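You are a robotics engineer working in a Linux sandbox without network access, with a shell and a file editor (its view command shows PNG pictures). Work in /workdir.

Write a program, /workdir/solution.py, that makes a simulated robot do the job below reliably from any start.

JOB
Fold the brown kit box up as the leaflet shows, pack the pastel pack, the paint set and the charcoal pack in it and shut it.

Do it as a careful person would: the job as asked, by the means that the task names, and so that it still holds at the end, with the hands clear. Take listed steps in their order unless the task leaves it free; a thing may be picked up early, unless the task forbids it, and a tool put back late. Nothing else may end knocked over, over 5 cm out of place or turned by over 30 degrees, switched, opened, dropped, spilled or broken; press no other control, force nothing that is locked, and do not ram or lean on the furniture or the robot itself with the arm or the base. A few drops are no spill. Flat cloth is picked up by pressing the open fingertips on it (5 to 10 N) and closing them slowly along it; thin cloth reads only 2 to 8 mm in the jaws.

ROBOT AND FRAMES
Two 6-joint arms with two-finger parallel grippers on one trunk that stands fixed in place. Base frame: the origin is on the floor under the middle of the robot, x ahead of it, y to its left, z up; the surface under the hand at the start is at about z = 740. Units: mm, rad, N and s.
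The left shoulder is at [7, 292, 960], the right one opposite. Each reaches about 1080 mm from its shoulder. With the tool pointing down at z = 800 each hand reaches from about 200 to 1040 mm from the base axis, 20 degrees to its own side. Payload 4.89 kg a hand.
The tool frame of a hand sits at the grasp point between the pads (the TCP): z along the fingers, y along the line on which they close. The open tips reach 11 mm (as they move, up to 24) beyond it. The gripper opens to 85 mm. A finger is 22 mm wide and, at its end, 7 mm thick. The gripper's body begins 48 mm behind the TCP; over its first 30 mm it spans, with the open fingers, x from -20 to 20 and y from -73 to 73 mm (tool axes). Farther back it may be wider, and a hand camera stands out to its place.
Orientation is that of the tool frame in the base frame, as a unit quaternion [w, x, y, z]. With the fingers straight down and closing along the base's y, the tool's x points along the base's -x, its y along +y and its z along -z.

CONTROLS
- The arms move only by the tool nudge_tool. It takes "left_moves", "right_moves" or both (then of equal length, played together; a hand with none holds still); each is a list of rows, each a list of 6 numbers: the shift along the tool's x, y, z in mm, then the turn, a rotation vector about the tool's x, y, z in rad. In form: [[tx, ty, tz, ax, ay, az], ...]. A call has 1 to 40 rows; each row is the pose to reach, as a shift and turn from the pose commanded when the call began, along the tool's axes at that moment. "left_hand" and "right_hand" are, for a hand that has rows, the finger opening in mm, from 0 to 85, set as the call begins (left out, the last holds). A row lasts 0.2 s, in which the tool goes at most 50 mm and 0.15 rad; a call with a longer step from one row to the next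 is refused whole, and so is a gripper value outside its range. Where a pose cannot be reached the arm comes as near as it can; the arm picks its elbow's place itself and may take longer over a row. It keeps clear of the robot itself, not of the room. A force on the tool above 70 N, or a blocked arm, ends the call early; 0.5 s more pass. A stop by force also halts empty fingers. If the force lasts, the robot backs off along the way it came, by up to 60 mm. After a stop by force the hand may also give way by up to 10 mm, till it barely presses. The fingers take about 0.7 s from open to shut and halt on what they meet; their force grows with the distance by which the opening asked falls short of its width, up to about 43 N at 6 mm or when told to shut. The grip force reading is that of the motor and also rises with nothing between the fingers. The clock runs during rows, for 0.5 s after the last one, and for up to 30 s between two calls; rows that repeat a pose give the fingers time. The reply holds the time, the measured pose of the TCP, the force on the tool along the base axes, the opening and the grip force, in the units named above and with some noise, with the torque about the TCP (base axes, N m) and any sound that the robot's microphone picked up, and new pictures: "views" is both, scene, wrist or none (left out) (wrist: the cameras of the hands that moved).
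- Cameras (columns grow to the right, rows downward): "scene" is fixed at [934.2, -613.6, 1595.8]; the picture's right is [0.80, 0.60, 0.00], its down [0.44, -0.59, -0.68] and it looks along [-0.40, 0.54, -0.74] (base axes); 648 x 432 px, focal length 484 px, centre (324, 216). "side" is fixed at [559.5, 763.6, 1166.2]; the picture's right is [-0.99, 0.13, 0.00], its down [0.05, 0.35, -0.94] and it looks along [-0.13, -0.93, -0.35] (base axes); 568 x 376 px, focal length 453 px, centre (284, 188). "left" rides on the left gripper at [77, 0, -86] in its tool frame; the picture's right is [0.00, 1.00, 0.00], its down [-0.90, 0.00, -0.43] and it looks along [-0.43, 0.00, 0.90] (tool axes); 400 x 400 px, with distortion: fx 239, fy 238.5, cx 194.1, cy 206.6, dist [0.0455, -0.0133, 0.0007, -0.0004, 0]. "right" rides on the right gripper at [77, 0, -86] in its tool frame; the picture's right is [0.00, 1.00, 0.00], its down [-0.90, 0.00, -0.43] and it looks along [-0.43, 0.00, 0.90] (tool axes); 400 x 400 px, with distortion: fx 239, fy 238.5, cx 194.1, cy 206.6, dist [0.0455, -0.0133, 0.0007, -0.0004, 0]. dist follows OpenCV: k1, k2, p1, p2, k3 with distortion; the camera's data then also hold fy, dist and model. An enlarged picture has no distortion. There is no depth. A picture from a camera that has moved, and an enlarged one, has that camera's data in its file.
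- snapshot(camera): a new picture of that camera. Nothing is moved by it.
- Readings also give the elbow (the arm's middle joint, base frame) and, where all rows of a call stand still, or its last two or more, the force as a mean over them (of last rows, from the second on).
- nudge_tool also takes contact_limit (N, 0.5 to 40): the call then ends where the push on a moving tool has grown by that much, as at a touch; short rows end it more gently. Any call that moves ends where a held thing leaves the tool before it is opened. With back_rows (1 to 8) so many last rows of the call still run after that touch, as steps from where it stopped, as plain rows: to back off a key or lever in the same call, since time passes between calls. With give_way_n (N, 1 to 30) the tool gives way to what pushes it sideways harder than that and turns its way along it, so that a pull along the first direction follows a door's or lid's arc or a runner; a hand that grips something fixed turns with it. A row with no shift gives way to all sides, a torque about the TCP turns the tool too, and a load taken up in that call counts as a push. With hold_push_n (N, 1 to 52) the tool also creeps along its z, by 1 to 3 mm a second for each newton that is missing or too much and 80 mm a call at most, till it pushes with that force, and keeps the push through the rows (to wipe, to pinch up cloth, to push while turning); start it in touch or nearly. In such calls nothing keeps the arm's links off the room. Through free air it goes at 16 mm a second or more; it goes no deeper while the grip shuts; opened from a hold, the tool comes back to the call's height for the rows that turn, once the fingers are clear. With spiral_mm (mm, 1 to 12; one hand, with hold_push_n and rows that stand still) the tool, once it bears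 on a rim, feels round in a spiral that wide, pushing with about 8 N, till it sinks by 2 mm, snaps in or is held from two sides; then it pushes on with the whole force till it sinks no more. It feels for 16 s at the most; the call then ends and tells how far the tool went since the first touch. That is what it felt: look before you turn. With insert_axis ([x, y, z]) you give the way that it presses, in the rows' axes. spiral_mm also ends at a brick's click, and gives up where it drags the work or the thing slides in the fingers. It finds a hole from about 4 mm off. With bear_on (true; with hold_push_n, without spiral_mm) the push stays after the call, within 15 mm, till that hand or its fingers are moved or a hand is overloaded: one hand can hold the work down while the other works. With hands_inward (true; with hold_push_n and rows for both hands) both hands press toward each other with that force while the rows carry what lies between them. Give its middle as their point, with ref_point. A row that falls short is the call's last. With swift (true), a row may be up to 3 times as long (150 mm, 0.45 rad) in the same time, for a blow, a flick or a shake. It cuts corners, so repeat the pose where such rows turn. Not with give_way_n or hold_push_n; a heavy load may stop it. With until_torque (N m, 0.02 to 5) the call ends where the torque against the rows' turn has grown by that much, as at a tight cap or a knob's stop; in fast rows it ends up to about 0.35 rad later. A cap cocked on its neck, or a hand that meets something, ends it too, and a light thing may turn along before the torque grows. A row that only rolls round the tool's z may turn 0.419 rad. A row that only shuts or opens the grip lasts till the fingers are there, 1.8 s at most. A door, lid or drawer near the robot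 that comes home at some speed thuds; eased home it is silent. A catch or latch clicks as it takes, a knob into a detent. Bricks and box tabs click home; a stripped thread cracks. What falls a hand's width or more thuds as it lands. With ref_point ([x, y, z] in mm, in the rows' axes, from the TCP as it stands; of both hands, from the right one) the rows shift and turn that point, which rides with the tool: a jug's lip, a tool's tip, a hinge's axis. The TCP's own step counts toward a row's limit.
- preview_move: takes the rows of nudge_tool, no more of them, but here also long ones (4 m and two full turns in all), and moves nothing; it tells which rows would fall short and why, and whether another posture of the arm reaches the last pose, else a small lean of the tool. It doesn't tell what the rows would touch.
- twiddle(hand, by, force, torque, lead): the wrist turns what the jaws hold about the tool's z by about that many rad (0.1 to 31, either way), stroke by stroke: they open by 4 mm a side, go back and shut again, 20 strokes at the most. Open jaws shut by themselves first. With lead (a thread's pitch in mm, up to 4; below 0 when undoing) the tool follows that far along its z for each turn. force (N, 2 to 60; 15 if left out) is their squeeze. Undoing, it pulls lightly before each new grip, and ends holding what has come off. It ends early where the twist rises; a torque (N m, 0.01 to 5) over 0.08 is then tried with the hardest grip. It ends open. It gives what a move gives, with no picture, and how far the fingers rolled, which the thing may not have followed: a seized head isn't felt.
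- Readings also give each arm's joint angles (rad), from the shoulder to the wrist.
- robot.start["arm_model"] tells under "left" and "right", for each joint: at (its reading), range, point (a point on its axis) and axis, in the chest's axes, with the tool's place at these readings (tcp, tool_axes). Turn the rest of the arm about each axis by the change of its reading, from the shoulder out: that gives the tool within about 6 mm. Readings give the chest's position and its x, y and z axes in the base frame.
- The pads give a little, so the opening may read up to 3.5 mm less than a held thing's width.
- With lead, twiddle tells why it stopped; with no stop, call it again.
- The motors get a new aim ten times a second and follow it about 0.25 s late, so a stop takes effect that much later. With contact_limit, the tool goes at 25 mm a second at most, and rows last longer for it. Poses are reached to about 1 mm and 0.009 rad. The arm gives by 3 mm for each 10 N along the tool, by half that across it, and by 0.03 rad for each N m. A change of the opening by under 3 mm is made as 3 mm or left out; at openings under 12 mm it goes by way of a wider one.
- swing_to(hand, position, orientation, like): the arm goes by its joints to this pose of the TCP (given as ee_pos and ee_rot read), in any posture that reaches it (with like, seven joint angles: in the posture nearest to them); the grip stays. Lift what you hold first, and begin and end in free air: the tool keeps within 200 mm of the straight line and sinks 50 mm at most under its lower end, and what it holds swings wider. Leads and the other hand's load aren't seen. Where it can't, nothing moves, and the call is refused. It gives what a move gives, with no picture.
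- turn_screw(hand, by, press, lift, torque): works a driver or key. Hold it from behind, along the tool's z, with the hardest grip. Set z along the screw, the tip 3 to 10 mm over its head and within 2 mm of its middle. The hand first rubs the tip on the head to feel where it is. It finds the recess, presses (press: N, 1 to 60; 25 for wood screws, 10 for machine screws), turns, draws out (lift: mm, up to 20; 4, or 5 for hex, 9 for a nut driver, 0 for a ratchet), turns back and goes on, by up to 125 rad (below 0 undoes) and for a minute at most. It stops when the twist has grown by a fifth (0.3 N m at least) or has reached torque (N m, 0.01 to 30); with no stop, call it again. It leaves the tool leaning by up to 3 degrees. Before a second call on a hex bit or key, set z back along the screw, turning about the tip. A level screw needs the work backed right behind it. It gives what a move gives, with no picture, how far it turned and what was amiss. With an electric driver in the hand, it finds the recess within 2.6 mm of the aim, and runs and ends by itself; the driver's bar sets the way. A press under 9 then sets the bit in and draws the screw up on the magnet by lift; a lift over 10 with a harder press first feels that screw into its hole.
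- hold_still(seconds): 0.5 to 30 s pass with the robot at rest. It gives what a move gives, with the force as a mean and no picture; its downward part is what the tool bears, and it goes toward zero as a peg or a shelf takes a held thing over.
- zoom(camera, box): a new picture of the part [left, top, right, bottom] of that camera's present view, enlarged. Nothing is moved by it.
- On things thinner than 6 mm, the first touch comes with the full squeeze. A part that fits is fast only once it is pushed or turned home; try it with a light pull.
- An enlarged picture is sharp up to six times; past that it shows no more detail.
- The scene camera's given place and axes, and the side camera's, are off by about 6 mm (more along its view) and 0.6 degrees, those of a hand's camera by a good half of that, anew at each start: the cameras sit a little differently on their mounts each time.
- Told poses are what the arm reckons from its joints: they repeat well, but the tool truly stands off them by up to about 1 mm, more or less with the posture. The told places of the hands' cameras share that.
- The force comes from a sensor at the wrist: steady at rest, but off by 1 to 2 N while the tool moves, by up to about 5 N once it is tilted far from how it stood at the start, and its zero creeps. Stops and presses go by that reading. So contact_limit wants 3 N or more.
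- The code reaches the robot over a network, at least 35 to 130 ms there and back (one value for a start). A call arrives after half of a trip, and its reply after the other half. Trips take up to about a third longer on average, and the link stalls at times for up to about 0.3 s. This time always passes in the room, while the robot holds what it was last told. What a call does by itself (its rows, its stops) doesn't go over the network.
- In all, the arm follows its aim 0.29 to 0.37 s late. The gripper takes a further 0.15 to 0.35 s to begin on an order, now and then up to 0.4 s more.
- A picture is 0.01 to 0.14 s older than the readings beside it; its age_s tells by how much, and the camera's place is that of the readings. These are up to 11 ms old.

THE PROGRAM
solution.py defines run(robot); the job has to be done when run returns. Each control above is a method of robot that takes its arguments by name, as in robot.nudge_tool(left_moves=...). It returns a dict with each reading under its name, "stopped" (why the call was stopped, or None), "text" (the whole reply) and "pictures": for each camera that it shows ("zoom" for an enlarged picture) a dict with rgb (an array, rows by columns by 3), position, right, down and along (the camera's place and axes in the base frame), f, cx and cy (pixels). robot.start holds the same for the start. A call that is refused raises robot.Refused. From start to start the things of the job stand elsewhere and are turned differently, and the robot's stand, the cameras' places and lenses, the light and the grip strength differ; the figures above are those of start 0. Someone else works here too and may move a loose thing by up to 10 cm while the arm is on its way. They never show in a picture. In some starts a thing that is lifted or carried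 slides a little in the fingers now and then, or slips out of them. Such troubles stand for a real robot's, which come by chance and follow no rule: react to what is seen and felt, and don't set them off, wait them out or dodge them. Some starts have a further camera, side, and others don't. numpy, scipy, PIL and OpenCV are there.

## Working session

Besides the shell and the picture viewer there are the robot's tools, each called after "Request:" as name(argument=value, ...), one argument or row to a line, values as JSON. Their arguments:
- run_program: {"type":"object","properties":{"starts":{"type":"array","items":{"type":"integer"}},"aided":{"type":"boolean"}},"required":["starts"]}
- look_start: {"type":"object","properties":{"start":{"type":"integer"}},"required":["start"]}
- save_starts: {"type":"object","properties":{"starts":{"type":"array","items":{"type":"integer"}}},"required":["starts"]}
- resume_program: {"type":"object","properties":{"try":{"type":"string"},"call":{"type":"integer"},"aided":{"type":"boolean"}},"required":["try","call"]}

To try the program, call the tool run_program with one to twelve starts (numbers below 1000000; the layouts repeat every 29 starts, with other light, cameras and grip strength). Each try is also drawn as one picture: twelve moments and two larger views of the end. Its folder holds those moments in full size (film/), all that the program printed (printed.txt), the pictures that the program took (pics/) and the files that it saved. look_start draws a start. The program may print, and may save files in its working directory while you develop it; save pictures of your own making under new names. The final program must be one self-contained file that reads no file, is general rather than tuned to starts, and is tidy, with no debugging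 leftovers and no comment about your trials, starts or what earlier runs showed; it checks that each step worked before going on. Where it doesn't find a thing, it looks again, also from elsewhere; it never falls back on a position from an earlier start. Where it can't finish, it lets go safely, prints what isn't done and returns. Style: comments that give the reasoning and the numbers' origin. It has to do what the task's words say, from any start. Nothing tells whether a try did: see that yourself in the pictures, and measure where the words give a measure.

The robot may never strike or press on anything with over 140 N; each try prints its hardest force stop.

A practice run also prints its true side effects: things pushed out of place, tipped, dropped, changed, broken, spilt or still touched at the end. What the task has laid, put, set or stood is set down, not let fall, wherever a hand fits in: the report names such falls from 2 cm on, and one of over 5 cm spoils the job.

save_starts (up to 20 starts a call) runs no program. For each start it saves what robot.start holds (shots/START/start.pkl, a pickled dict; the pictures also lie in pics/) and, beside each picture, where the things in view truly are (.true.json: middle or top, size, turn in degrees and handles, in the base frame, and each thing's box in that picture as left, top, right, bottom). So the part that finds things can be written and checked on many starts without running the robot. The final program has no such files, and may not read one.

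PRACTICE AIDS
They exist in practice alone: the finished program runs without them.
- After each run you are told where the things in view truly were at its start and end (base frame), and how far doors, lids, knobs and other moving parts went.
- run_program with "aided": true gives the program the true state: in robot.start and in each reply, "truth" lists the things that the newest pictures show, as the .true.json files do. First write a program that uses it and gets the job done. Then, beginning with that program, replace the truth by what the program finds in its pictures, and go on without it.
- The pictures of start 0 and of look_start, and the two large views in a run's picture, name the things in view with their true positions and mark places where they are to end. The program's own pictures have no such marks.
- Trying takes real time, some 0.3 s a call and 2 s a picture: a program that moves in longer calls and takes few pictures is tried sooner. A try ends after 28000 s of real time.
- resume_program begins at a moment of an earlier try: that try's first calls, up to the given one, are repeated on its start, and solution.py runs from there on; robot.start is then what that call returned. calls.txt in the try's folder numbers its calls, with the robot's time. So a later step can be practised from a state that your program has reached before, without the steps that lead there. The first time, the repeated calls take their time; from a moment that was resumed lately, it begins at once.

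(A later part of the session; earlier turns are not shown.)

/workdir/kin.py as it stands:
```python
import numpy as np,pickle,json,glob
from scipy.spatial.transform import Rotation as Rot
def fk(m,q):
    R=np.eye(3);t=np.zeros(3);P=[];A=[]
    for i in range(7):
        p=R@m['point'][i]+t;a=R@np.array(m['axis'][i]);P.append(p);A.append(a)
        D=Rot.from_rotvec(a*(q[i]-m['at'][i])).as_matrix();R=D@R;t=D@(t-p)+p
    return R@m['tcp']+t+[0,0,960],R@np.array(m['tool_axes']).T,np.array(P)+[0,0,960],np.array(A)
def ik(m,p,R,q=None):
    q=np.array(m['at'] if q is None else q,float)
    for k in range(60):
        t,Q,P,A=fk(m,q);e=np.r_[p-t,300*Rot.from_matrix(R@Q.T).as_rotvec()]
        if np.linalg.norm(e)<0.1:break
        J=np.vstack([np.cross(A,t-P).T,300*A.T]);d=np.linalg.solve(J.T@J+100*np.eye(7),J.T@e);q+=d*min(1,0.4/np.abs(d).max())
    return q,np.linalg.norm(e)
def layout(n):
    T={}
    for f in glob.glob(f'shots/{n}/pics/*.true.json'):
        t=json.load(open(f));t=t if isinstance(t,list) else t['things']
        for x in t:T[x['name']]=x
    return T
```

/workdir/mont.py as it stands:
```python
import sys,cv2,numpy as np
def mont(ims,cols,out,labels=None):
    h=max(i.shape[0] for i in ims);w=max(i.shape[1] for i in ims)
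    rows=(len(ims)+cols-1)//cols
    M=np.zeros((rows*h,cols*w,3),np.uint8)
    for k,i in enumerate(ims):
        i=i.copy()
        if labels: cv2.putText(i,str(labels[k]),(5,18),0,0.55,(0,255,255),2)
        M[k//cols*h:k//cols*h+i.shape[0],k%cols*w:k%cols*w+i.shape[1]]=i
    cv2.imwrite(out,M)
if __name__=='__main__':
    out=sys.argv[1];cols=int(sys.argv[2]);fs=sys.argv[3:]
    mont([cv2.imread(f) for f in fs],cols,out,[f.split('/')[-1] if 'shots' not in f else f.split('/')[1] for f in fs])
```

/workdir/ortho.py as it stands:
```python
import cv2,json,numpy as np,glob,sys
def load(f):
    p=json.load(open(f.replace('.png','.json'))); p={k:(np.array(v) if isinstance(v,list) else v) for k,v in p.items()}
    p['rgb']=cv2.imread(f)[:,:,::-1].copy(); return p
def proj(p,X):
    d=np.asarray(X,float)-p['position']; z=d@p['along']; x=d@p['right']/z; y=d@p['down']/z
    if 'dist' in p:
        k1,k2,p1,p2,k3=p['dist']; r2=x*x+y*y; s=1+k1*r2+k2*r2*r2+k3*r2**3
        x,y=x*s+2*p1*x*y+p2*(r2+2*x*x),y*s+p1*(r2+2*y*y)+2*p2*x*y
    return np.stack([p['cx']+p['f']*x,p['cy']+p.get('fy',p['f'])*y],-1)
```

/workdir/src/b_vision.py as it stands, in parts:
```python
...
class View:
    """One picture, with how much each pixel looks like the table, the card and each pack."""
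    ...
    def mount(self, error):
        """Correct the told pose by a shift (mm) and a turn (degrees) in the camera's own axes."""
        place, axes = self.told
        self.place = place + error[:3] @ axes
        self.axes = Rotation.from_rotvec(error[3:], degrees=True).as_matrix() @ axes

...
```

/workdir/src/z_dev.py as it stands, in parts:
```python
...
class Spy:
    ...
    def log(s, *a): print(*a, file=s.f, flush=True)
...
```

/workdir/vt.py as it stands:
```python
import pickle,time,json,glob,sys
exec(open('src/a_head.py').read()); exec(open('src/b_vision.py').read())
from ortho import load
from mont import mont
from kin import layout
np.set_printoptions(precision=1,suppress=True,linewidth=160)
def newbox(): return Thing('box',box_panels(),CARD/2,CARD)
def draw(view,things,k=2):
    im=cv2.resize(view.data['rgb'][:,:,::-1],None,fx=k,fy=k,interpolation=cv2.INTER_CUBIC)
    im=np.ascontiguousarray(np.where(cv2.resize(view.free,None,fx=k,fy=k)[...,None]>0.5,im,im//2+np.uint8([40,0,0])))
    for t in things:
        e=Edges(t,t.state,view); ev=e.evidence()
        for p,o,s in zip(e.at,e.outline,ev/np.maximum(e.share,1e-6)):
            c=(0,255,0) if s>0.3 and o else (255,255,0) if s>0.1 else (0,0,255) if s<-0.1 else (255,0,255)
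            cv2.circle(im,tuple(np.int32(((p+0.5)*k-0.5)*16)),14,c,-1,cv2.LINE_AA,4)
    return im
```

Request:
run_program(
  starts=[0,12,18,25],
  aided=true,
)

```text
start 0: the program ran to its end; ended at 1329 s after 705 calls; force stops 0; side effects: none; picture: runs/043_start0/film.png
truly, at the start (base frame, mm): brown kit box middle [464.0, -84.0, 741.0], turned -125.0 degrees; pastel pack middle [421.0, 171.0, 749.0], turned 122.0 degrees; brown kit box inside top [465.0, -85.0, 742.0], turned -125.0 degrees; paint set middle [419.0, -313.0, 748.0], turned -111.0 degrees; charcoal pack middle [553.0, -327.0, 749.0], turned 66.0 degrees; brown kit box left side middle [528.0, 8.0, 741.0], turned to 0.0 degrees (shut 90.0, open 0.0); brown kit box left front ear middle [452.0, 60.0, 741.0], turned to -0.0 degrees (shut 90.0, open 0.0); brown kit box left back ear middle [602.0, -44.0, 741.0], turned to 0.0 degrees (shut 90.0, open 0.0); brown kit box front wall middle [389.0, -32.0, 741.0], turned to -0.0 degrees (shut 90.0, open 0.0); brown kit box back wall middle [539.0, -136.0, 741.0], turned to -0.0 degrees (shut 90.0, open 0.0); brown kit box left lid wing middle [672.0, -104.0, 741.0], turned to 0.0 degrees (shut 90.0, open 0.0); brown kit box wall top middle [365.0, -16.0, 741.0], turned to 0.0 degrees (shut 90.0, open 0.0); brown kit box inner wall middle [341.0, 0.0, 741.0], turned to 0.0 degrees (shut 90.0, open 0.0); brown kit box right lid wing middle [555.0, -272.0, 741.0], turned to -0.1 degrees (shut 90.0, open 0.0); brown kit box lid middle [610.0, -186.0, 741.0], turned to 0.0 degrees (shut 90.0, open 0.0); brown kit box lid flap middle [679.0, -234.0, 741.0], turned to 0.0 degrees (shut 90.0, open 0.0)
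truly, at the end (base frame, mm): brown kit box middle [437.0, -59.0, 741.0], turned -124.0 degrees; pastel pack middle [464.0, -23.0, 751.0], turned 145.0 degrees; brown kit box inside top [438.0, -59.0, 742.0], turned -124.0 degrees; paint set middle [414.0, -95.0, 750.0], turned 145.0 degrees; charcoal pack middle [437.0, -58.0, 750.0], turned 146.0 degrees; brown kit box left front ear middle [418.0, 24.0, 768.0], turned to 89.6 degrees (shut 90.0, open 0.0); brown kit box right back ear middle [456.0, -142.0, 768.0], turned to 89.5 degrees (shut 90.0, open 0.0); brown kit box right lid wing middle [394.0, -126.0, 774.0], turned to 96.4 degrees (shut 90.0, open 0.0); brown kit box right side middle [389.0, -130.0, 768.0], turned to 89.3 degrees (shut 90.0, open 0.0); brown kit box left lid wing middle [484.0, 6.0, 774.0], turned to 96.7 degrees (shut 90.0, open 0.0); brown kit box left side middle [486.0, 13.0, 768.0], turned to 89.3 degrees (shut 90.0, open 0.0); brown kit box wall top middle [386.0, -24.0, 794.0], turned to 84.5 degrees (shut 90.0, open 0.0); brown kit box front wall middle [384.0, -22.0, 768.0], turned to 89.5 degrees (shut 90.0, open 0.0); brown kit box lid flap middle [390.0, -27.0, 771.0], turned to 86.3 degrees (shut 90.0, open 0.0); brown kit box inner wall middle [388.0, -25.0, 768.0], turned to 96.0 degrees (shut 90.0, open 0.0); brown kit box back wall middle [492.0, -96.0, 768.0], turned to 87.8 degrees (shut 90.0, open 0.0)
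truly, parts that move: brown kit box left side turns from 90 (shut) to 0 (open) degrees: 0 at the start, 0 to 141.8 on the way, 89.3 at the end; brown kit box left front ear turns from 90 (shut) to 0 (open) degrees: -0 at the start, -8.4 to 144.1 on the way, 89.6 at the end; brown kit box left back ear turns from 90 (shut) to 0 (open) degrees: 0 at the start, -8.3 to 146.3 on the way, 89.5 at the end; brown kit box front wall turns from 90 (shut) to 0 (open) degrees: -0 at the start, -0 to 90.5 on the way, 89.5 at the end; brown kit box back wall turns from 90 (shut) to 0 (open) degrees: -0 at the start, -0.2 to 90.5 on the way, 87.8 at the end; brown kit box left lid wing turns from 90 (shut) to 0 (open) degrees: 0 at the start, 0 to 163.7 on the way, 96.7 at the end; brown kit box wall top turns from 90 (shut) to 0 (open) degrees: 0 at the start, 0 to 88.4 on the way, 84.5 at the end; brown kit box inner wall turns from 90 (shut) to 0 (open) degrees: 0 at the start, 0 to 156 on the way, 96 at the end
folding the left side: a pack had to be moved aside
packing the charcoal pack: the charcoal pack is not between the fingers
done 704 1327.2

start 12: the program ran to its end; ended at 1124 s after 620 calls; force stops 0; side effects: none; picture: runs/043_start12/film.png
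truly, at the start (base frame, mm): brown kit box middle [450.0, -153.0, 741.0], turned -124.0 degrees; pastel pack middle [365.0, 164.0, 749.0], turned -96.0 degrees; brown kit box inside top [451.0, -154.0, 742.0], turned -124.0 degrees; paint set middle [383.0, -395.0, 748.0], turned 127.0 degrees; charcoal pack middle [490.0, -407.0, 748.0], turned 105.0 degrees; brown kit box right lid wing middle [545.0, -339.0, 741.0], turned to 0.0 degrees (shut 90.0, open 0.0); brown kit box right back ear middle [463.0, -297.0, 741.0], turned to 0.0 degrees (shut 90.0, open 0.0); brown kit box left side middle [512.0, -59.0, 741.0], turned to -0.0 degrees (shut 90.0, open 0.0); brown kit box left front ear middle [436.0, -9.0, 741.0], turned to -0.0 degrees (shut 90.0, open 0.0); brown kit box lid middle [599.0, -252.0, 741.0], turned to -0.0 degrees (shut 90.0, open 0.0); brown kit box right side middle [388.0, -247.0, 741.0], turned to -0.0 degrees (shut 90.0, open 0.0); brown kit box left back ear middle [587.0, -110.0, 741.0], turned to 0.0 degrees (shut 90.0, open 0.0); brown kit box lid flap middle [668.0, -298.0, 741.0], turned to -0.0 degrees (shut 90.0, open 0.0); brown kit box back wall middle [526.0, -203.0, 741.0], turned to -0.0 degrees (shut 90.0, open 0.0); brown kit box left lid wing middle [658.0, -168.0, 741.0], turned to 0.0 degrees (shut 90.0, open 0.0); brown kit box front wall middle [374.0, -103.0, 741.0], turned to -0.0 degrees (shut 90.0, open 0.0)
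truly, at the end (base frame, mm): brown kit box middle [427.0, -129.0, 741.0], turned -124.0 degrees; pastel pack middle [456.0, -93.0, 751.0], turned -34.0 degrees; brown kit box inside top [428.0, -130.0, 742.0], turned -124.0 degrees; paint set middle [405.0, -168.0, 750.0], turned -33.0 degrees; charcoal pack middle [432.0, -129.0, 750.0], turned 147.0 degrees; brown kit box right back ear middle [446.0, -212.0, 768.0], turned to 89.5 degrees (shut 90.0, open 0.0); brown kit box left front ear middle [407.0, -47.0, 768.0], turned to 89.6 degrees (shut 90.0, open 0.0); brown kit box right lid wing middle [384.0, -197.0, 774.0], turned to 96.5 degrees (shut 90.0, open 0.0); brown kit box right side middle [379.0, -201.0, 768.0], turned to 89.3 degrees (shut 90.0, open 0.0); brown kit box left lid wing middle [474.0, -63.0, 774.0], turned to 96.1 degrees (shut 90.0, open 0.0); brown kit box left side middle [475.0, -57.0, 768.0], turned to 89.3 degrees (shut 90.0, open 0.0); brown kit box wall top middle [375.0, -94.0, 794.0], turned to 84.7 degrees (shut 90.0, open 0.0); brown kit box back wall middle [481.0, -166.0, 768.0], turned to 87.8 degrees (shut 90.0, open 0.0); brown kit box front wall middle [373.0, -93.0, 768.0], turned to 89.5 degrees (shut 90.0, open 0.0); brown kit box lid flap middle [380.0, -97.0, 771.0], turned to 86.2 degrees (shut 90.0, open 0.0); brown kit box inner wall middle [377.0, -95.0, 768.0], turned to 95.8 degrees (shut 90.0, open 0.0)
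truly, parts that move: brown kit box right lid wing turns from 90 (shut) to 0 (open) degrees: 0 at the start, 0 to 164.9 on the way, 96.5 at the end; brown kit box right back ear turns from 90 (shut) to 0 (open) degrees: 0 at the start, -10.6 to 142.5 on the way, 89.5 at the end; brown kit box left side turns from 90 (shut) to 0 (open) degrees: -0 at the start, -0 to 140.8 on the way, 89.3 at the end; brown kit box left front ear turns from 90 (shut) to 0 (open) degrees: -0 at the start, -6.3 to 148.4 on the way, 89.6 at the end; brown kit box lid turns from 90 (shut) to 0 (open) degrees: -0 at the start, -0 to 92.4 on the way, 92.4 at the end; brown kit box right side turns from 90 (shut) to 0 (open) degrees: -0 at the start, -0 to 142.9 on the way, 89.3 at the end; brown kit box left back ear turns from 90 (shut) to 0 (open) degrees: 0 at the start, -6.3 to 146.4 on the way, 89.5 at the end; brown kit box lid flap turns from 90 (shut) to 0 (open) degrees: -0 at the start, -0 to 112.9 on the way, 86.2 at the end
folding the right wing: a pack had to be moved aside
packing the paint set: the paint set slipped out of the fingers
done 619 1122.2

start 18: the program ran to its end; ended at 1057 s after 532 calls; force stops 0; side effects: none; picture: runs/043_start18/film.png
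truly, at the start (base frame, mm): brown kit box middle [367.0, -23.0, 741.0], turned -96.0 degrees; pastel pack middle [338.0, 280.0, 749.0], turned 33.0 degrees; brown kit box inside top [368.0, -23.0, 742.0], turned -96.0 degrees; paint set middle [302.0, -220.0, 748.0], turned 127.0 degrees; charcoal pack middle [428.0, -208.0, 748.0], turned -175.0 degrees; brown kit box right lid wing middle [537.0, -144.0, 741.0], turned to 0.0 degrees (shut 90.0, open 0.0); brown kit box left lid wing middle [559.0, 60.0, 741.0], turned to 0.0 degrees (shut 90.0, open 0.0); brown kit box left back ear middle [469.0, 79.0, 741.0], turned to 0.0 degrees (shut 90.0, open 0.0); brown kit box right back ear middle [445.0, -144.0, 741.0], turned to 0.0 degrees (shut 90.0, open 0.0); leaflet middle [794.0, 70.0, 873.0], turned -92.0 degrees; brown kit box left side middle [379.0, 89.0, 741.0], turned to -0.0 degrees (shut 90.0, open 0.0); brown kit box lid middle [545.0, -42.0, 741.0], turned to -0.0 degrees (shut 90.0, open 0.0); brown kit box lid flap middle [628.0, -51.0, 741.0], turned to -0.0 degrees (shut 90.0, open 0.0); brown kit box back wall middle [458.0, -33.0, 741.0], turned to -0.0 degrees (shut 90.0, open 0.0); brown kit box right side middle [355.0, -135.0, 741.0], turned to -0.0 degrees (shut 90.0, open 0.0); brown kit box left front ear middle [288.0, 98.0, 741.0], turned to -0.0 degrees (shut 90.0, open 0.0)
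truly, at the end (base frame, mm): brown kit box middle [334.0, -17.0, 741.0], turned -96.0 degrees; pastel pack middle [340.0, 29.0, 751.0], turned 174.0 degrees; brown kit box inside top [335.0, -17.0, 742.0], turned -96.0 degrees; paint set middle [333.0, -57.0, 750.0], turned -6.0 degrees; charcoal pack middle [337.0, -13.0, 750.0], turned 174.0 degrees; brown kit box left lid wing middle [344.0, 63.0, 774.0], turned to 95.8 degrees (shut 90.0, open 0.0); brown kit box left side middle [342.0, 69.0, 768.0], turned to 89.3 degrees (shut 90.0, open 0.0); brown kit box right lid wing middle [329.0, -96.0, 774.0], turned to 97.6 degrees (shut 90.0, open 0.0); brown kit box right side middle [326.0, -103.0, 768.0], turned to 89.3 degrees (shut 90.0, open 0.0); brown kit box right back ear middle [391.0, -80.0, 768.0], turned to 89.5 degrees (shut 90.0, open 0.0); brown kit box left back ear middle [402.0, 35.0, 768.0], turned to 89.5 degrees (shut 90.0, open 0.0); brown kit box left front ear middle [277.0, 46.0, 768.0], turned to 89.6 degrees (shut 90.0, open 0.0); brown kit box lid middle [340.0, -17.0, 794.0], turned to 92.4 degrees (shut 90.0, open 0.0); brown kit box right front ear middle [266.0, -67.0, 768.0], turned to 89.6 degrees (shut 90.0, open 0.0); brown kit box back wall middle [399.0, -23.0, 768.0], turned to 87.8 degrees (shut 90.0, open 0.0); brown kit box wall top middle [272.0, -11.0, 794.0], turned to 85.9 degrees (shut 90.0, open 0.0)
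truly, parts that move: brown kit box right lid wing turns from 90 (shut) to 0 (open) degrees: 0 at the start, 0 to 165.3 on the way, 97.6 at the end; brown kit box left lid wing turns from 90 (shut) to 0 (open) degrees: 0 at the start, 0 to 162.8 on the way, 95.8 at the end; brown kit box left back ear turns from 90 (shut) to 0 (open) degrees: 0 at the start, -10.4 to 146.4 on the way, 89.5 at the end; brown kit box right back ear turns from 90 (shut) to 0 (open) degrees: 0 at the start, -11.1 to 144.3 on the way, 89.5 at the end; brown kit box left side turns from 90 (shut) to 0 (open) degrees: -0 at the start, -0 to 142.8 on the way, 89.3 at the end; brown kit box lid turns from 90 (shut) to 0 (open) degrees: -0 at the start, -0 to 92.4 on the way, 92.4 at the end; brown kit box lid flap turns from 90 (shut) to 0 (open) degrees: -0 at the start, -0 to 114.8 on the way, 86.2 at the end; brown kit box back wall turns from 90 (shut) to 0 (open) degrees: -0 at the start, -0.1 to 90.5 on the way, 87.8 at the end
done 531 1054.1

start 25: the program ran to its end; ended at 1270 s after 666 calls; force stops 0; side effects: none; picture: runs/043_start25/film.png
truly, at the start (base frame, mm): brown kit box middle [532.0, 55.0, 741.0], turned -78.0 degrees; pastel pack middle [505.0, 260.0, 749.0], turned 146.0 degrees; brown kit box inside top [533.0, 55.0, 742.0], turned -78.0 degrees; paint set middle [481.0, -242.0, 748.0], turned -57.0 degrees; charcoal pack middle [591.0, -294.0, 748.0], turned 98.0 degrees; brown kit box left back ear middle [597.0, 184.0, 741.0], turned to 0.0 degrees (shut 90.0, open 0.0); brown kit box left side middle [508.0, 165.0, 741.0], turned to -0.0 degrees (shut 90.0, open 0.0); brown kit box left lid wing middle [688.0, 194.0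, 741.0], turned to 0.0 degrees (shut 90.0, open 0.0); brown kit box back wall middle [621.0, 75.0, 741.0], turned to -0.0 degrees (shut 90.0, open 0.0); brown kit box lid middle [707.0, 93.0, 741.0], turned to -0.0 degrees (shut 90.0, open 0.0); brown kit box left front ear middle [419.0, 145.0, 741.0], turned to -0.0 degrees (shut 90.0, open 0.0); brown kit box lid flap middle [788.0, 111.0, 741.0], turned to -0.0 degrees (shut 90.0, open 0.0); brown kit box front wall middle [443.0, 36.0, 741.0], turned to -0.0 degrees (shut 90.0, open 0.0); brown kit box right back ear middle [644.0, -35.0, 741.0], turned to 0.0 degrees (shut 90.0, open 0.0); brown kit box right side middle [556.0, -55.0, 741.0], turned to -0.0 degrees (shut 90.0, open 0.0); brown kit box right lid wing middle [732.0, -6.0, 741.0], turned to 0.0 degrees (shut 90.0, open 0.0)
truly, at the end (base frame, mm): brown kit box middle [504.0, 48.0, 741.0], turned -78.0 degrees; pastel pack middle [496.0, 92.0, 751.0], turned -168.0 degrees; brown kit box inside top [505.0, 48.0, 742.0], turned -78.0 degrees; paint set middle [515.0, 6.0, 750.0], turned -168.0 degrees; charcoal pack middle [506.0, 50.0, 750.0], turned 11.0 degrees; brown kit box left lid wing middle [490.0, 127.0, 774.0], turned to 95.7 degrees (shut 90.0, open 0.0); brown kit box left side middle [486.0, 133.0, 768.0], turned to 89.3 degrees (shut 90.0, open 0.0); brown kit box right side middle [522.0, -37.0, 768.0], turned to 89.3 degrees (shut 90.0, open 0.0); brown kit box right front ear middle [454.0, -21.0, 768.0], turned to 89.6 degrees (shut 90.0, open 0.0); brown kit box right lid wing middle [522.0, -30.0, 774.0], turned to 96.9 degrees (shut 90.0, open 0.0); brown kit box left front ear middle [431.0, 91.0, 768.0], turned to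 89.6 degrees (shut 90.0, open 0.0); brown kit box left back ear middle [553.0, 117.0, 768.0], turned to 89.5 degrees (shut 90.0, open 0.0); brown kit box wall top middle [443.0, 35.0, 794.0], turned to 86.9 degrees (shut 90.0, open 0.0); brown kit box lid flap middle [448.0, 36.0, 771.0], turned to 86.1 degrees (shut 90.0, open 0.0); brown kit box front wall middle [441.0, 35.0, 768.0], turned to 89.5 degrees (shut 90.0, open 0.0); brown kit box inner wall middle [445.0, 36.0, 768.0], turned to 93.5 degrees (shut 90.0, open 0.0)
truly, parts that move: brown kit box left back ear turns from 90 (shut) to 0 (open) degrees: 0 at the start, -10 to 145.2 on the way, 89.5 at the end; brown kit box left side turns from 90 (shut) to 0 (open) degrees: -0 at the start, -0 to 142.6 on the way, 89.3 at the end; brown kit box left lid wing turns from 90 (shut) to 0 (open) degrees: 0 at the start, 0 to 162.9 on the way, 95.7 at the end; brown kit box back wall turns from 90 (shut) to 0 (open) degrees: -0 at the start, -0.5 to 87.8 on the way, 87.8 at the end; brown kit box lid turns from 90 (shut) to 0 (open) degrees: -0 at the start, -0 to 92.5 on the way, 92.4 at the end; brown kit box left front ear turns from 90 (shut) to 0 (open) degrees: -0 at the start, -10 to 147 on the way, 89.6 at the end; brown kit box lid flap turns from 90 (shut) to 0 (open) degrees: -0 at the start, -0 to 115 on the way, 86.1 at the end; brown kit box front wall turns from 90 (shut) to 0 (open) degrees: -0 at the start, -0 to 90.5 on the way, 89.5 at the end
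folding the left side: a pack had to be moved aside
locking the front wall: the box is not as expected
locking the front wall: the box is not as expected
locking the front wall: the box is not as expected
packing the paint set: the paint set is not between the fingers
done 665 1267.9
```

```bash
cd /workdir; for r in $(ls runs | tail -4); do echo == $r; ls -l --time-style=full-iso runs/$r/ck_0.pkl runs/$r/log.txt | awk '{print $7}' | tr '\n' ' '; grep "^STEP\|^SETB\|^FAIL\|^DONE" runs/$r/log.txt | cut -c1-100; done
```

```text
== 043_start0
22:40:20.349760383 23:14:38.809739160 STEP 0 #0 t0 finding the blank and the packs
STEP 1 #45 t58 raising the left side
SETBACK #79 t114 a pack had to be moved aside
STEP 2 #114 t189 raising the right side
STEP 3 #140 t254 turning in the right ears
STEP 4 #171 t325 turning in the left ears
STEP 5 #210 t413 locking the front wall
STEP 6 #306 t597 making room for the lid
STEP 7 #323 t623 folding the flap and the wings
STEP 8 #409 t810 raising the lid
STEP 9 #456 t917 packing
SETBACK #546 t1054 the charcoal pack is not between the fingers
STEP 10 #664 t1218 shutting the lid
DONE 704 1327.2
== 043_start12
22:40:20.477913475 23:08:22.417723285 STEP 0 #0 t0 finding the blank and the packs
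STEP 1 #45 t52 raising the left side
STEP 2 #69 t112 raising the right side
STEP 3 #92 t168 turning in the right ears
STEP 4 #127 t241 turning in the left ears
STEP 5 #166 t323 locking the front wall
STEP 6 #255 t486 making room for the lid
STEP 7 #272 t510 folding the flap and the wings
SETBACK #326 t602 a pack had to be moved aside
STEP 8 #389 t722 raising the lid
STEP 9 #436 t823 packing
SETBACK #481 t889 the paint set slipped out of the fingers
STEP 10 #575 t1018 shutting the lid
DONE 619 1122.2
== 043_start18
22:40:19.072804280 23:09:24.225725892 STEP 0 #0 t0 finding the blank and the packs
STEP 1 #42 t54 raising the left side
STEP 2 #64 t113 raising the right side
STEP 3 #89 t175 turning in the right ears
STEP 4 #120 t247 turning in the left ears
STEP 5 #159 t333 locking the front wall
STEP 6 #251 t511 making room for the lid
STEP 7 #268 t538 folding the flap and the wings
STEP 8 #340 t689 raising the lid
STEP 9 #387 t792 packing
STEP 10 #491 t951 shutting the lid
DONE 531 1054.1
== 043_start25
22:40:19.159758492 23:12:09.689732871 STEP 0 #0 t0 finding the blank and the packs
STEP 1 #42 t55 raising the left side
SETBACK #70 t102 a pack had to be moved aside
STEP 2 #106 t178 raising the right side
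STEP 3 #131 t241 turning in the right ears
STEP 4 #162 t312 turning in the left ears
STEP 5 #201 t399 locking the front wall
SETBACK #299 t588 the box is not as expected
SETBACK #321 t622 the box is not as expected
SETBACK #343 t657 the box is not as expected
STEP 6 #365 t692 making room for the lid
STEP 7 #382 t718 folding the flap and the wings
STEP 8 #456 t876 raising the lid
STEP 9 #503 t982 packing
SETBACK #544 t1045 the paint set is not between the fingers
STEP 10 #625 t1162 shutting the lid
DONE 665 1267.9
```

```bash
cd /workdir; cat > lg.sh <<'E'
# condensed log of a run: sh lg.sh RUNDIR-PREFIX [width]
grep -v '^  #' runs/$1*/log.txt | awk '/preview/{if(p++>1)next} !/preview/{p=0} {print}' | sed -E 's/(fron=90\/(90|89) )?top=88\/[0-9]+ inne=92\/[0-9]+ //; s/[lr]side=90[^ ]* //g; s/[lr]fear=90[^ ]* //g; s/read_box +//; s/cpu[0-9.]+ //; s/\[ +/[/g; s/  +/ /g' | awk '/^STEP [6-9]|^STEP 10/{late=1} late{gsub(/[lr]bear=[^ ]* /,"")} /^STEP 9/{l2=1} l2{gsub(/[lr]wing=[^ ]* /,"")} {print}' | cut -c1-${2:-230}
E
sh lg.sh 043_start25 200 | sed -n '/^STEP 5/,/^STEP 6/p;/^STEP 9/,/^STEP 10/p'; sh lg.sh 043_start0 200 | sed -n '/^STEP 9/,/^STEP 10/p'; sh lg.sh 043_start12 200 | sed -n '/^STEP 9/,/^STEP 10/p'
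```

```text
STEP 5 #201 t399 locking the front wall
LOOK #212 t418 ag 0.77 box(537,55,12) dpos [0.9 0.3] dyaw 0.2 inne=-1/-0 lside=86/86 lfear=86/86 lbear=86/85 rside=86/86 rfear=86/86 rbear=85/84 paste d[0.2 4.1] 2 paint d[1.9 -0.5] 1 charc d[1.5 -0.7
LOOK #231 t462 ag 0.66 box(539,55,12) dpos [0.6 0.3] dyaw 0.2 top=20/10 inne=88/92 lside=86/86 lfear=86/86 lbear=86/85 rside=86/86 rfear=86/86 rbear=85/84 paste d[0.2 4.1] 2 paint d[1.9 -0.5] 1 charc 
LOOK #246 t500 ag 0.63 box(540,55,12) dpos [2.1 0.4] dyaw -0.0 fron=44/47 top=30/10 inne=77/93 lside=86/85 lfear=86/86 lbear=86/85 rside=86/85 rfear=86/86 rbear=85/84 paste d[0.2 4.1] 2 paint d[1.9 -0
SETBACK #299 t588 the box is not as expected
LOOK #299 t588 FAIL ag 0.63 box(540,55,12) dpos [1.1 1.4] dyaw -0.0 lbear=86/85 rbear=85/84 paste d[0.2 4.1] 2 paint d[1.9 -0.5] 1 charc d[1.5 -0.7] -0
LOOK #314 t610 ag 0.96 box(540,54,12) dpos [0.3 -0.2] dyaw -0.3 lbear=86/85 rbear=85/84 paste d[0.1 4.5] 2 paint d[1.9 -0.5] 1 charc d[1.5 -0.7] -0
SETBACK #321 t622 the box is not as expected
LOOK #321 t622 FAIL ag 0.62 box(540,54,12) dpos [0.3 -0.2] dyaw -0.3 lbear=86/85 rbear=85/84 paste d[0.1 4.5] 2 paint d[1.9 -0.5] 1 charc d[1.5 -0.7] -0
LOOK #336 t645 ag 0.96 box(541,54,12) dpos [1.1 0.6] dyaw -0.4 lbear=86/85 rbear=85/84 paste d[0.3 4.4] 3 paint d[1.9 -0.5] 1 charc d[1.5 -0.7] -0
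SETBACK #343 t657 the box is not as expected
LOOK #343 t657 FAIL ag 0.66 box(541,54,12) dpos [1.1 0.6] dyaw 0.6 lbear=86/85 rbear=85/84 paste d[0.3 4.4] 3 paint d[1.9 -0.5] 1 charc d[1.5 -0.7] -0
LOOK #358 t679 ag 0.96 box(541,53,12) dpos [0.2 0.2] dyaw 0.5 lbear=86/85 rbear=85/84 paste d[0.4 4.6] 3 paint d[1.9 -0.5] 1 charc d[1.5 -0.7] -0
LOOK #365 t692 ag 0.63 box(542,54,11) dpos [1.4 0.9] dyaw 0.4 fron=86/90 lbear=86/85 rbear=85/84 paste d[0.4 4.6] 3 paint d[1.9 -0.5] 1 charc d[1.5 -0.7] -0
STEP 6 #365 t692 making room for the lid
STEP 9 #503 t982 packing
LOOK #506 t988 ag 0.64 box(504,46,12) dpos [0. -0.3] dyaw 0.1 back=42/43 lid=6/6 flap=49/50 paste d[2.4 -2.6] 0 paint d[1.9 -0.5] 1 charc d[1.5 -0.7] -0
LOOK #509 t992 find_pack box(504,46,12) dpos [0. -0.3] dyaw 0.1 back=42/43 lid=6/6 flap=49/50 paint d[1.9 -0.5] 1 charc d[1.5 -0.7] -0
LOOK #521 t1009 check_grip offset -0.8 box(504,46,12) dpos [0. -0.3] dyaw 0.1 back=42/43 lid=6/6 flap=49/50 paste d[1.6 0.5] 0 paint d[1.9 -0.5] 1 charc d[1.5 -0.7] -0
LOOK #530 t1025 ag 0.62 box(503,48,12) dpos [0.2 0.2] dyaw -0.1 back=42/43 lid=5/6 flap=49/49 paint d[1.9 -0.5] 1 charc d[1.5 -0.7] -0
LOOK #535 t1032 ag 0.66 box(504,49,12) dpos [1. 0.5] dyaw -0.4 back=40/43 lid=8/6 flap=49/49 paint d[1.9 -0.5] 1 charc d[1.5 -0.7] -0
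LOOK #538 t1036 find_pack box(504,49,12) dpos [1. 0.5] dyaw -0.4 back=40/43 lid=8/6 flap=49/49 charc d[1.5 -0.7] -0
SETBACK #544 t1045 the paint set is not between the fingers
LOOK #557 t1064 ag 0.94 box(503,48,12) dpos [-0.2 0.2] dyaw -0.4 back=40/43 lid=8/6 flap=49/49 paint d[62.8 37.8] -3 charc d[1.5 -0.7] -0
LOOK #560 t1068 ag 0.65 box(504,48,12) dpos [1.2 0.4] dyaw -0.4 back=40/43 lid=9/6 flap=49/49 paint d[62.8 37.8] -3 charc d[1.5 -0.7] -0
LOOK #567 t1076 find_pack box(504,48,12) dpos [1.2 0.4] dyaw -0.4 back=40/43 lid=9/6 flap=49/49 charc d[1.5 -0.7] -0
LOOK #579 t1094 check_grip offset 1.2 box(504,48,12) dpos [1.2 0.4] dyaw -0.4 back=40/43 lid=9/6 flap=49/49 charc d[1.5 -0.7] -0
LOOK #588 t1109 ag 0.66 box(504,48,12) dpos [0.8 0.4] dyaw -0.4 back=40/43 lid=9/6 flap=49/49 charc d[1.5 -0.7] -0
LOOK #591 t1112 ag 0.65 box(504,49,11) dpos [1. 0.6] dyaw -0.6 back=40/43 lid=9/6 flap=49/49 charc d[1.5 -0.7] -0
LOOK #602 t1125 find_pack box(504,49,11) dpos [1. 0.6] dyaw -0.6 back=40/43 lid=9/6 flap=49/49 rwing=98/98
LOOK #614 t1144 check_grip offset 0.0 box(504,49,11) dpos [1. 0.6] dyaw -0.6 back=40/43 lid=9/6 flap=49/49 charc d[0.4 0.2] 0 tilt 1
LOOK #625 t1162 ag 0.65 box(503,48,12) dpos [0. 0.1] dyaw -0.2 back=42/43 lid=6/6 flap=49/49 charc d[-0.2 2.2] 1
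STEP 10 #625 t1162 shutting the lid
STEP 9 #456 t917 packing
LOOK #459 t922 ag 0.90 box(435,-60,-35) dpos [-0.8 1.4] dyaw -0.8 back=42/43 lid=3/5 flap=49/50 paint d[-3.1 -3.4] -2 charc d[-2.2 0.6] -0
LOOK #462 t926 find_pack box(435,-60,-35) dpos [-0.8 1.4] dyaw -0.8 back=42/43 lid=3/5 flap=49/50 paint d[-3.1 -3.4] -2 charc d[-2.2 0.6] -0
LOOK #474 t943 check_grip offset -1.8 box(435,-60,-35) dpos [-0.8 1.4] dyaw -0.8 back=42/43 lid=3/5 flap=49/50 paint d[-3.1 -3.4] -2 charc d[-2.2 0.6] -0
LOOK #483 t958 ag 0.89 box(437,-58,-35) dpos [-0.5 1.4] dyaw -1.0 back=42/42 lid=1/5 flap=49/49 paint d[-3.1 -3.4] -2 charc d[-2.2 0.6] -0
LOOK #488 t966 ag 0.62 box(436,-58,-35) dpos [-1. 0.8] dyaw -0.7 back=40/42 lid=7/5 flap=49/49 paint d[-3.1 -3.4] -2 charc d[-2.2 0.6] -0
LOOK #491 t969 find_pack box(436,-58,-35) dpos [-1. 0.8] dyaw -0.7 back=40/42 lid=7/5 flap=49/49 paint d[-1.6 0.1] -1 charc d[-2.2 0.6] -0
LOOK #503 t987 check_grip offset -0.4 box(436,-58,-35) dpos [-1. 0.8] dyaw -0.7 back=40/42 lid=7/5 flap=49/49 charc d[-2.2 0.6] -0
LOOK #512 t1003 ag 0.65 box(436,-59,-35) dpos [-1.5 0.4] dyaw -0.6 back=40/42 lid=7/5 flap=49/49 paint d[-1.6 0.1] 1 charc d[-2.2 0.6] -0
LOOK #515 t1006 ag 0.66 box(436,-58,-35) dpos [-1.2 0.5] dyaw -0.6 back=40/42 lid=7/5 flap=49/49 paint d[-1.6 0.1] 1 charc d[-2.2 0.6] -0
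#532 preview right travel:553<travel:626<look:657 right hand would fall short: row 2, 3, 4, 5 (row 2: joint 6 at its end (1 is at the shoulder); short by 10.0 mm and 0.227 rad; another posture of the 
LOOK #537 t1036 find_pack box(436,-58,-35) dpos [-1.2 0.5] dyaw -0.6 back=40/42 lid=7/5 flap=49/49 paint d[-1.6 0.1] 1
#538 preview right travel:553<travel:626<pick_up:1247 right hand would fall short: row 3, 4, 5, 6 (row 3: joint 6 at its end (1 is at the shoulder); short by 15.0 mm and 0.14 rad; another posture of t
SETBACK #546 t1054 the charcoal pack is not between the fingers
LOOK #559 t1074 ag 0.95 box(435,-59,-34) dpos [-1.6 0.4] dyaw -0.3 back=40/42 lid=7/5 flap=49/49 paint d[-1.6 0.1] 1 charc d[92.1 -1.9] -1
LOOK #562 t1078 ag 0.71 box(435,-59,-34) dpos [-1.7 -0.2] dyaw -0.3 back=40/42 lid=7/5 flap=49/49 paint d[-1.6 0.1] 1 charc d[92.1 -1.9] -1
#579 preview right travel:553<travel:626<look:657 right hand would fall short: row 3, 4, 5, 6 (row 3: joint 6 at its end (1 is at the shoulder); short by 22.0 mm and 0.471 rad; another posture of the 
#621 preview right travel:553<travel:626<look:657 right hand would fall short: row 3, 4 (row 3: the arm would meet the robot's body; short by 5.0 mm and 0.052 rad; no clear posture reaches the last po
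LOOK #638 t1172 find_pack box(435,-59,-34) dpos [-1.7 -0.2] dyaw -0.3 back=40/42 lid=7/5 flap=49/49 paint d[-1.6 0.1] 1
#639 preview right travel:553<travel:626<pick_up:1247 right hand would fall short: row 3, 4, 5 (row 3: joint 6 at its end (1 is at the shoulder); short by 57.0 mm and 0.489 rad; another posture of the
LOOK #653 t1199 check_grip offset 0.0 box(435,-59,-34) dpos [-1.7 -0.2] dyaw -0.3 back=40/42 lid=7/5 flap=49/49 paint d[-1.6 0.1] 1
LOOK #664 t1218 ag 0.88 box(437,-58,-35) dpos [0.1 1.5] dyaw -1.1 back=41/42 lid=2/5 flap=49/49 paint d[-1.6 0.1] 1
STEP 10 #664 t1218 shutting the lid
STEP 9 #436 t823 packing
LOOK #439 t828 ag 0.87 box(427,-131,-34) dpos [2.2 2.1] dyaw -0.8 back=37/37 lid=11/13 flap=46/45 paste d[1.5 5.6] 0 paint d[-0.7 -3.3] 3
LOOK #442 t832 find_pack box(427,-131,-34) dpos [2.2 2.1] dyaw -0.8 back=37/37 lid=11/13 flap=46/45 paste d[1.7 1.3] -0 paint d[-0.7 -3.3] 3
LOOK #454 t848 check_grip offset -0.1 box(427,-131,-34) dpos [2.2 2.1] dyaw -0.8 back=37/37 lid=11/13 flap=46/45 paint d[-0.7 -3.3] 3
LOOK #463 t862 ag 0.71 box(428,-127,-34) dpos [0.9 0.8] dyaw 0.4 back=36/37 lid=12/13 flap=46/45 paint d[-0.7 -3.3] 3
LOOK #468 t869 ag 0.90 box(427,-128,-33) dpos [0.1 -0.1] dyaw 1.0 back=37/37 lid=11/13 flap=46/45 paint d[-0.7 -3.3] 3
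LOOK #471 t872 find_pack box(427,-128,-33) dpos [0.1 -0.1] dyaw 1.0 back=37/37 lid=11/13 flap=46/45 paint d[1.6 0.1] -0
SETBACK #481 t889 the paint set slipped out of the fingers
LOOK #481 t889 check_grip FAIL offset 0.0 box(427,-128,-33) dpos [0.1 -0.1] dyaw 1.0 back=37/37 lid=11/13 flap=46/45 paint d[74.8 144.6] -23
LOOK #494 t907 ag 0.94 box(428,-126,-34) dpos [0.7 1.7] dyaw 0.2 back=37/37 lid=11/13 flap=46/45 paint d[1.7 0.5] -0
LOOK #497 t910 ag 0.90 box(427,-128,-33) dpos [0.3 -0.3] dyaw 1.0 back=37/37 lid=11/13 flap=46/45 paint d[1.7 0.5] -0
LOOK #500 t913 find_pack box(427,-128,-33) dpos [0.3 -0.3] dyaw 1.0 back=37/37 lid=11/13 flap=46/45 rwing=97/97
LOOK #512 t929 check_grip offset -0.1 box(427,-128,-33) dpos [0.3 -0.3] dyaw 1.0 back=37/37 lid=11/13 flap=46/45 rwing=97/97
LOOK #521 t943 ag 0.89 box(426,-129,-33) dpos [0.3 -0.5] dyaw 0.9 back=37/37 lid=11/13 flap=46/45 paste d[2.3 1.9] -0
LOOK #524 t945 ag 0.91 box(427,-129,-33) dpos [0.5 -0.2] dyaw 0.9 back=37/37 lid=12/13 flap=46/45 paste d[2.3 1.9] -0
#541 preview right travel:553<travel:626<look:657 right hand would fall short: row 2, 3, 4, 5 (row 2: joint 6 at its end (1 is at the shoulder); short by 19.0 mm and 0.419 rad; another posture of the 
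LOOK #546 t972 find_pack box(427,-129,-33) dpos [0.5 -0.2] dyaw 0.9 back=37/37 lid=12/13 flap=46/45 paste d[2.3 1.9] -0 charc d[3. 0.9] 0
#547 preview right travel:553<travel:626<pick_up:1247 right hand would fall short: row 3, 4, 5 (row 3: joint 6 at its end (1 is at the shoulder); short by 38.0 mm and 0.332 rad; another posture of the
#556 preview right travel:553<travel:626<act:1343 right hand would fall short: row 1, 2, 3, 4, 5, 6 (row 1: joint 6 at its end (1 is at the shoulder); short by 36.0 mm and 0.489 rad; another posture o
LOOK #564 t1001 check_grip offset 0.0 box(427,-129,-33) dpos [0.5 -0.2] dyaw 0.9 back=37/37 lid=12/13 flap=46/45 paste d[2.3 1.9] -0
LOOK #575 t1018 ag 0.84 box(427,-128,-34) dpos [1. 1.2] dyaw 0.1 back=37/37 lid=12/13 flap=46/45 paste d[2.3 1.9] -0
STEP 10 #575 t1018 shutting the lid
```

```bash
cd /workdir && export OMP_NUM_THREADS=1; cat > lk.py <<'E'
# python3 lk.py RUN:LOOK... : draw the fit of saved looks (T=1: also the truth)
from vt import *
import os
def getlook(run,n):
    L=pickle.load(open(glob.glob(f'runs/{run}*/look_{int(n):04d}.pkl')[0],'rb')); views=[]
    for c,d,w in L['views']: v=View(c,d,w); v.mount(L['mounts'][c]); views.append(v)
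    b=newbox(); b.state.update(L['post']); return L,views,b
NAMES={'front': 'front wall', 'top': 'wall top', 'inner': 'inner wall', 'back': 'back wall', 'flap': 'lid flap', 'left wing': 'left lid wing', 'right wing': 'right lid wing'}
def truth(L):
    b=newbox(); b.state.update(L['post'])
    for k in list(b.panels)[1:]:
        t=L['T'].get('brown kit box '+NAMES.get(k,k))
        if t: b.state[k]=t['now']
    return b
if __name__=='__main__':
    ims=[]
    for a in sys.argv[1:]:
        L,views,b=getlook(*a.split(':'))
        for v in views:
            ims+=[draw(v,[b])[:480]]
            if os.environ.get('T'): ims+=[draw(v,[truth(L)])[:480]]
            if os.environ.get('M'): ims+=[cv2.resize(np.uint8(255*np.dstack([v.table,v.likeness['box'],v.likeness['charcoal pack']])),None,fx=2,fy=2)[:480]]
    mont(ims,2,'v/a.png')
E
M=1 python3 lk.py 043_start25:299 043_start25:506 043_start0:488
```

```text
(no output)
```

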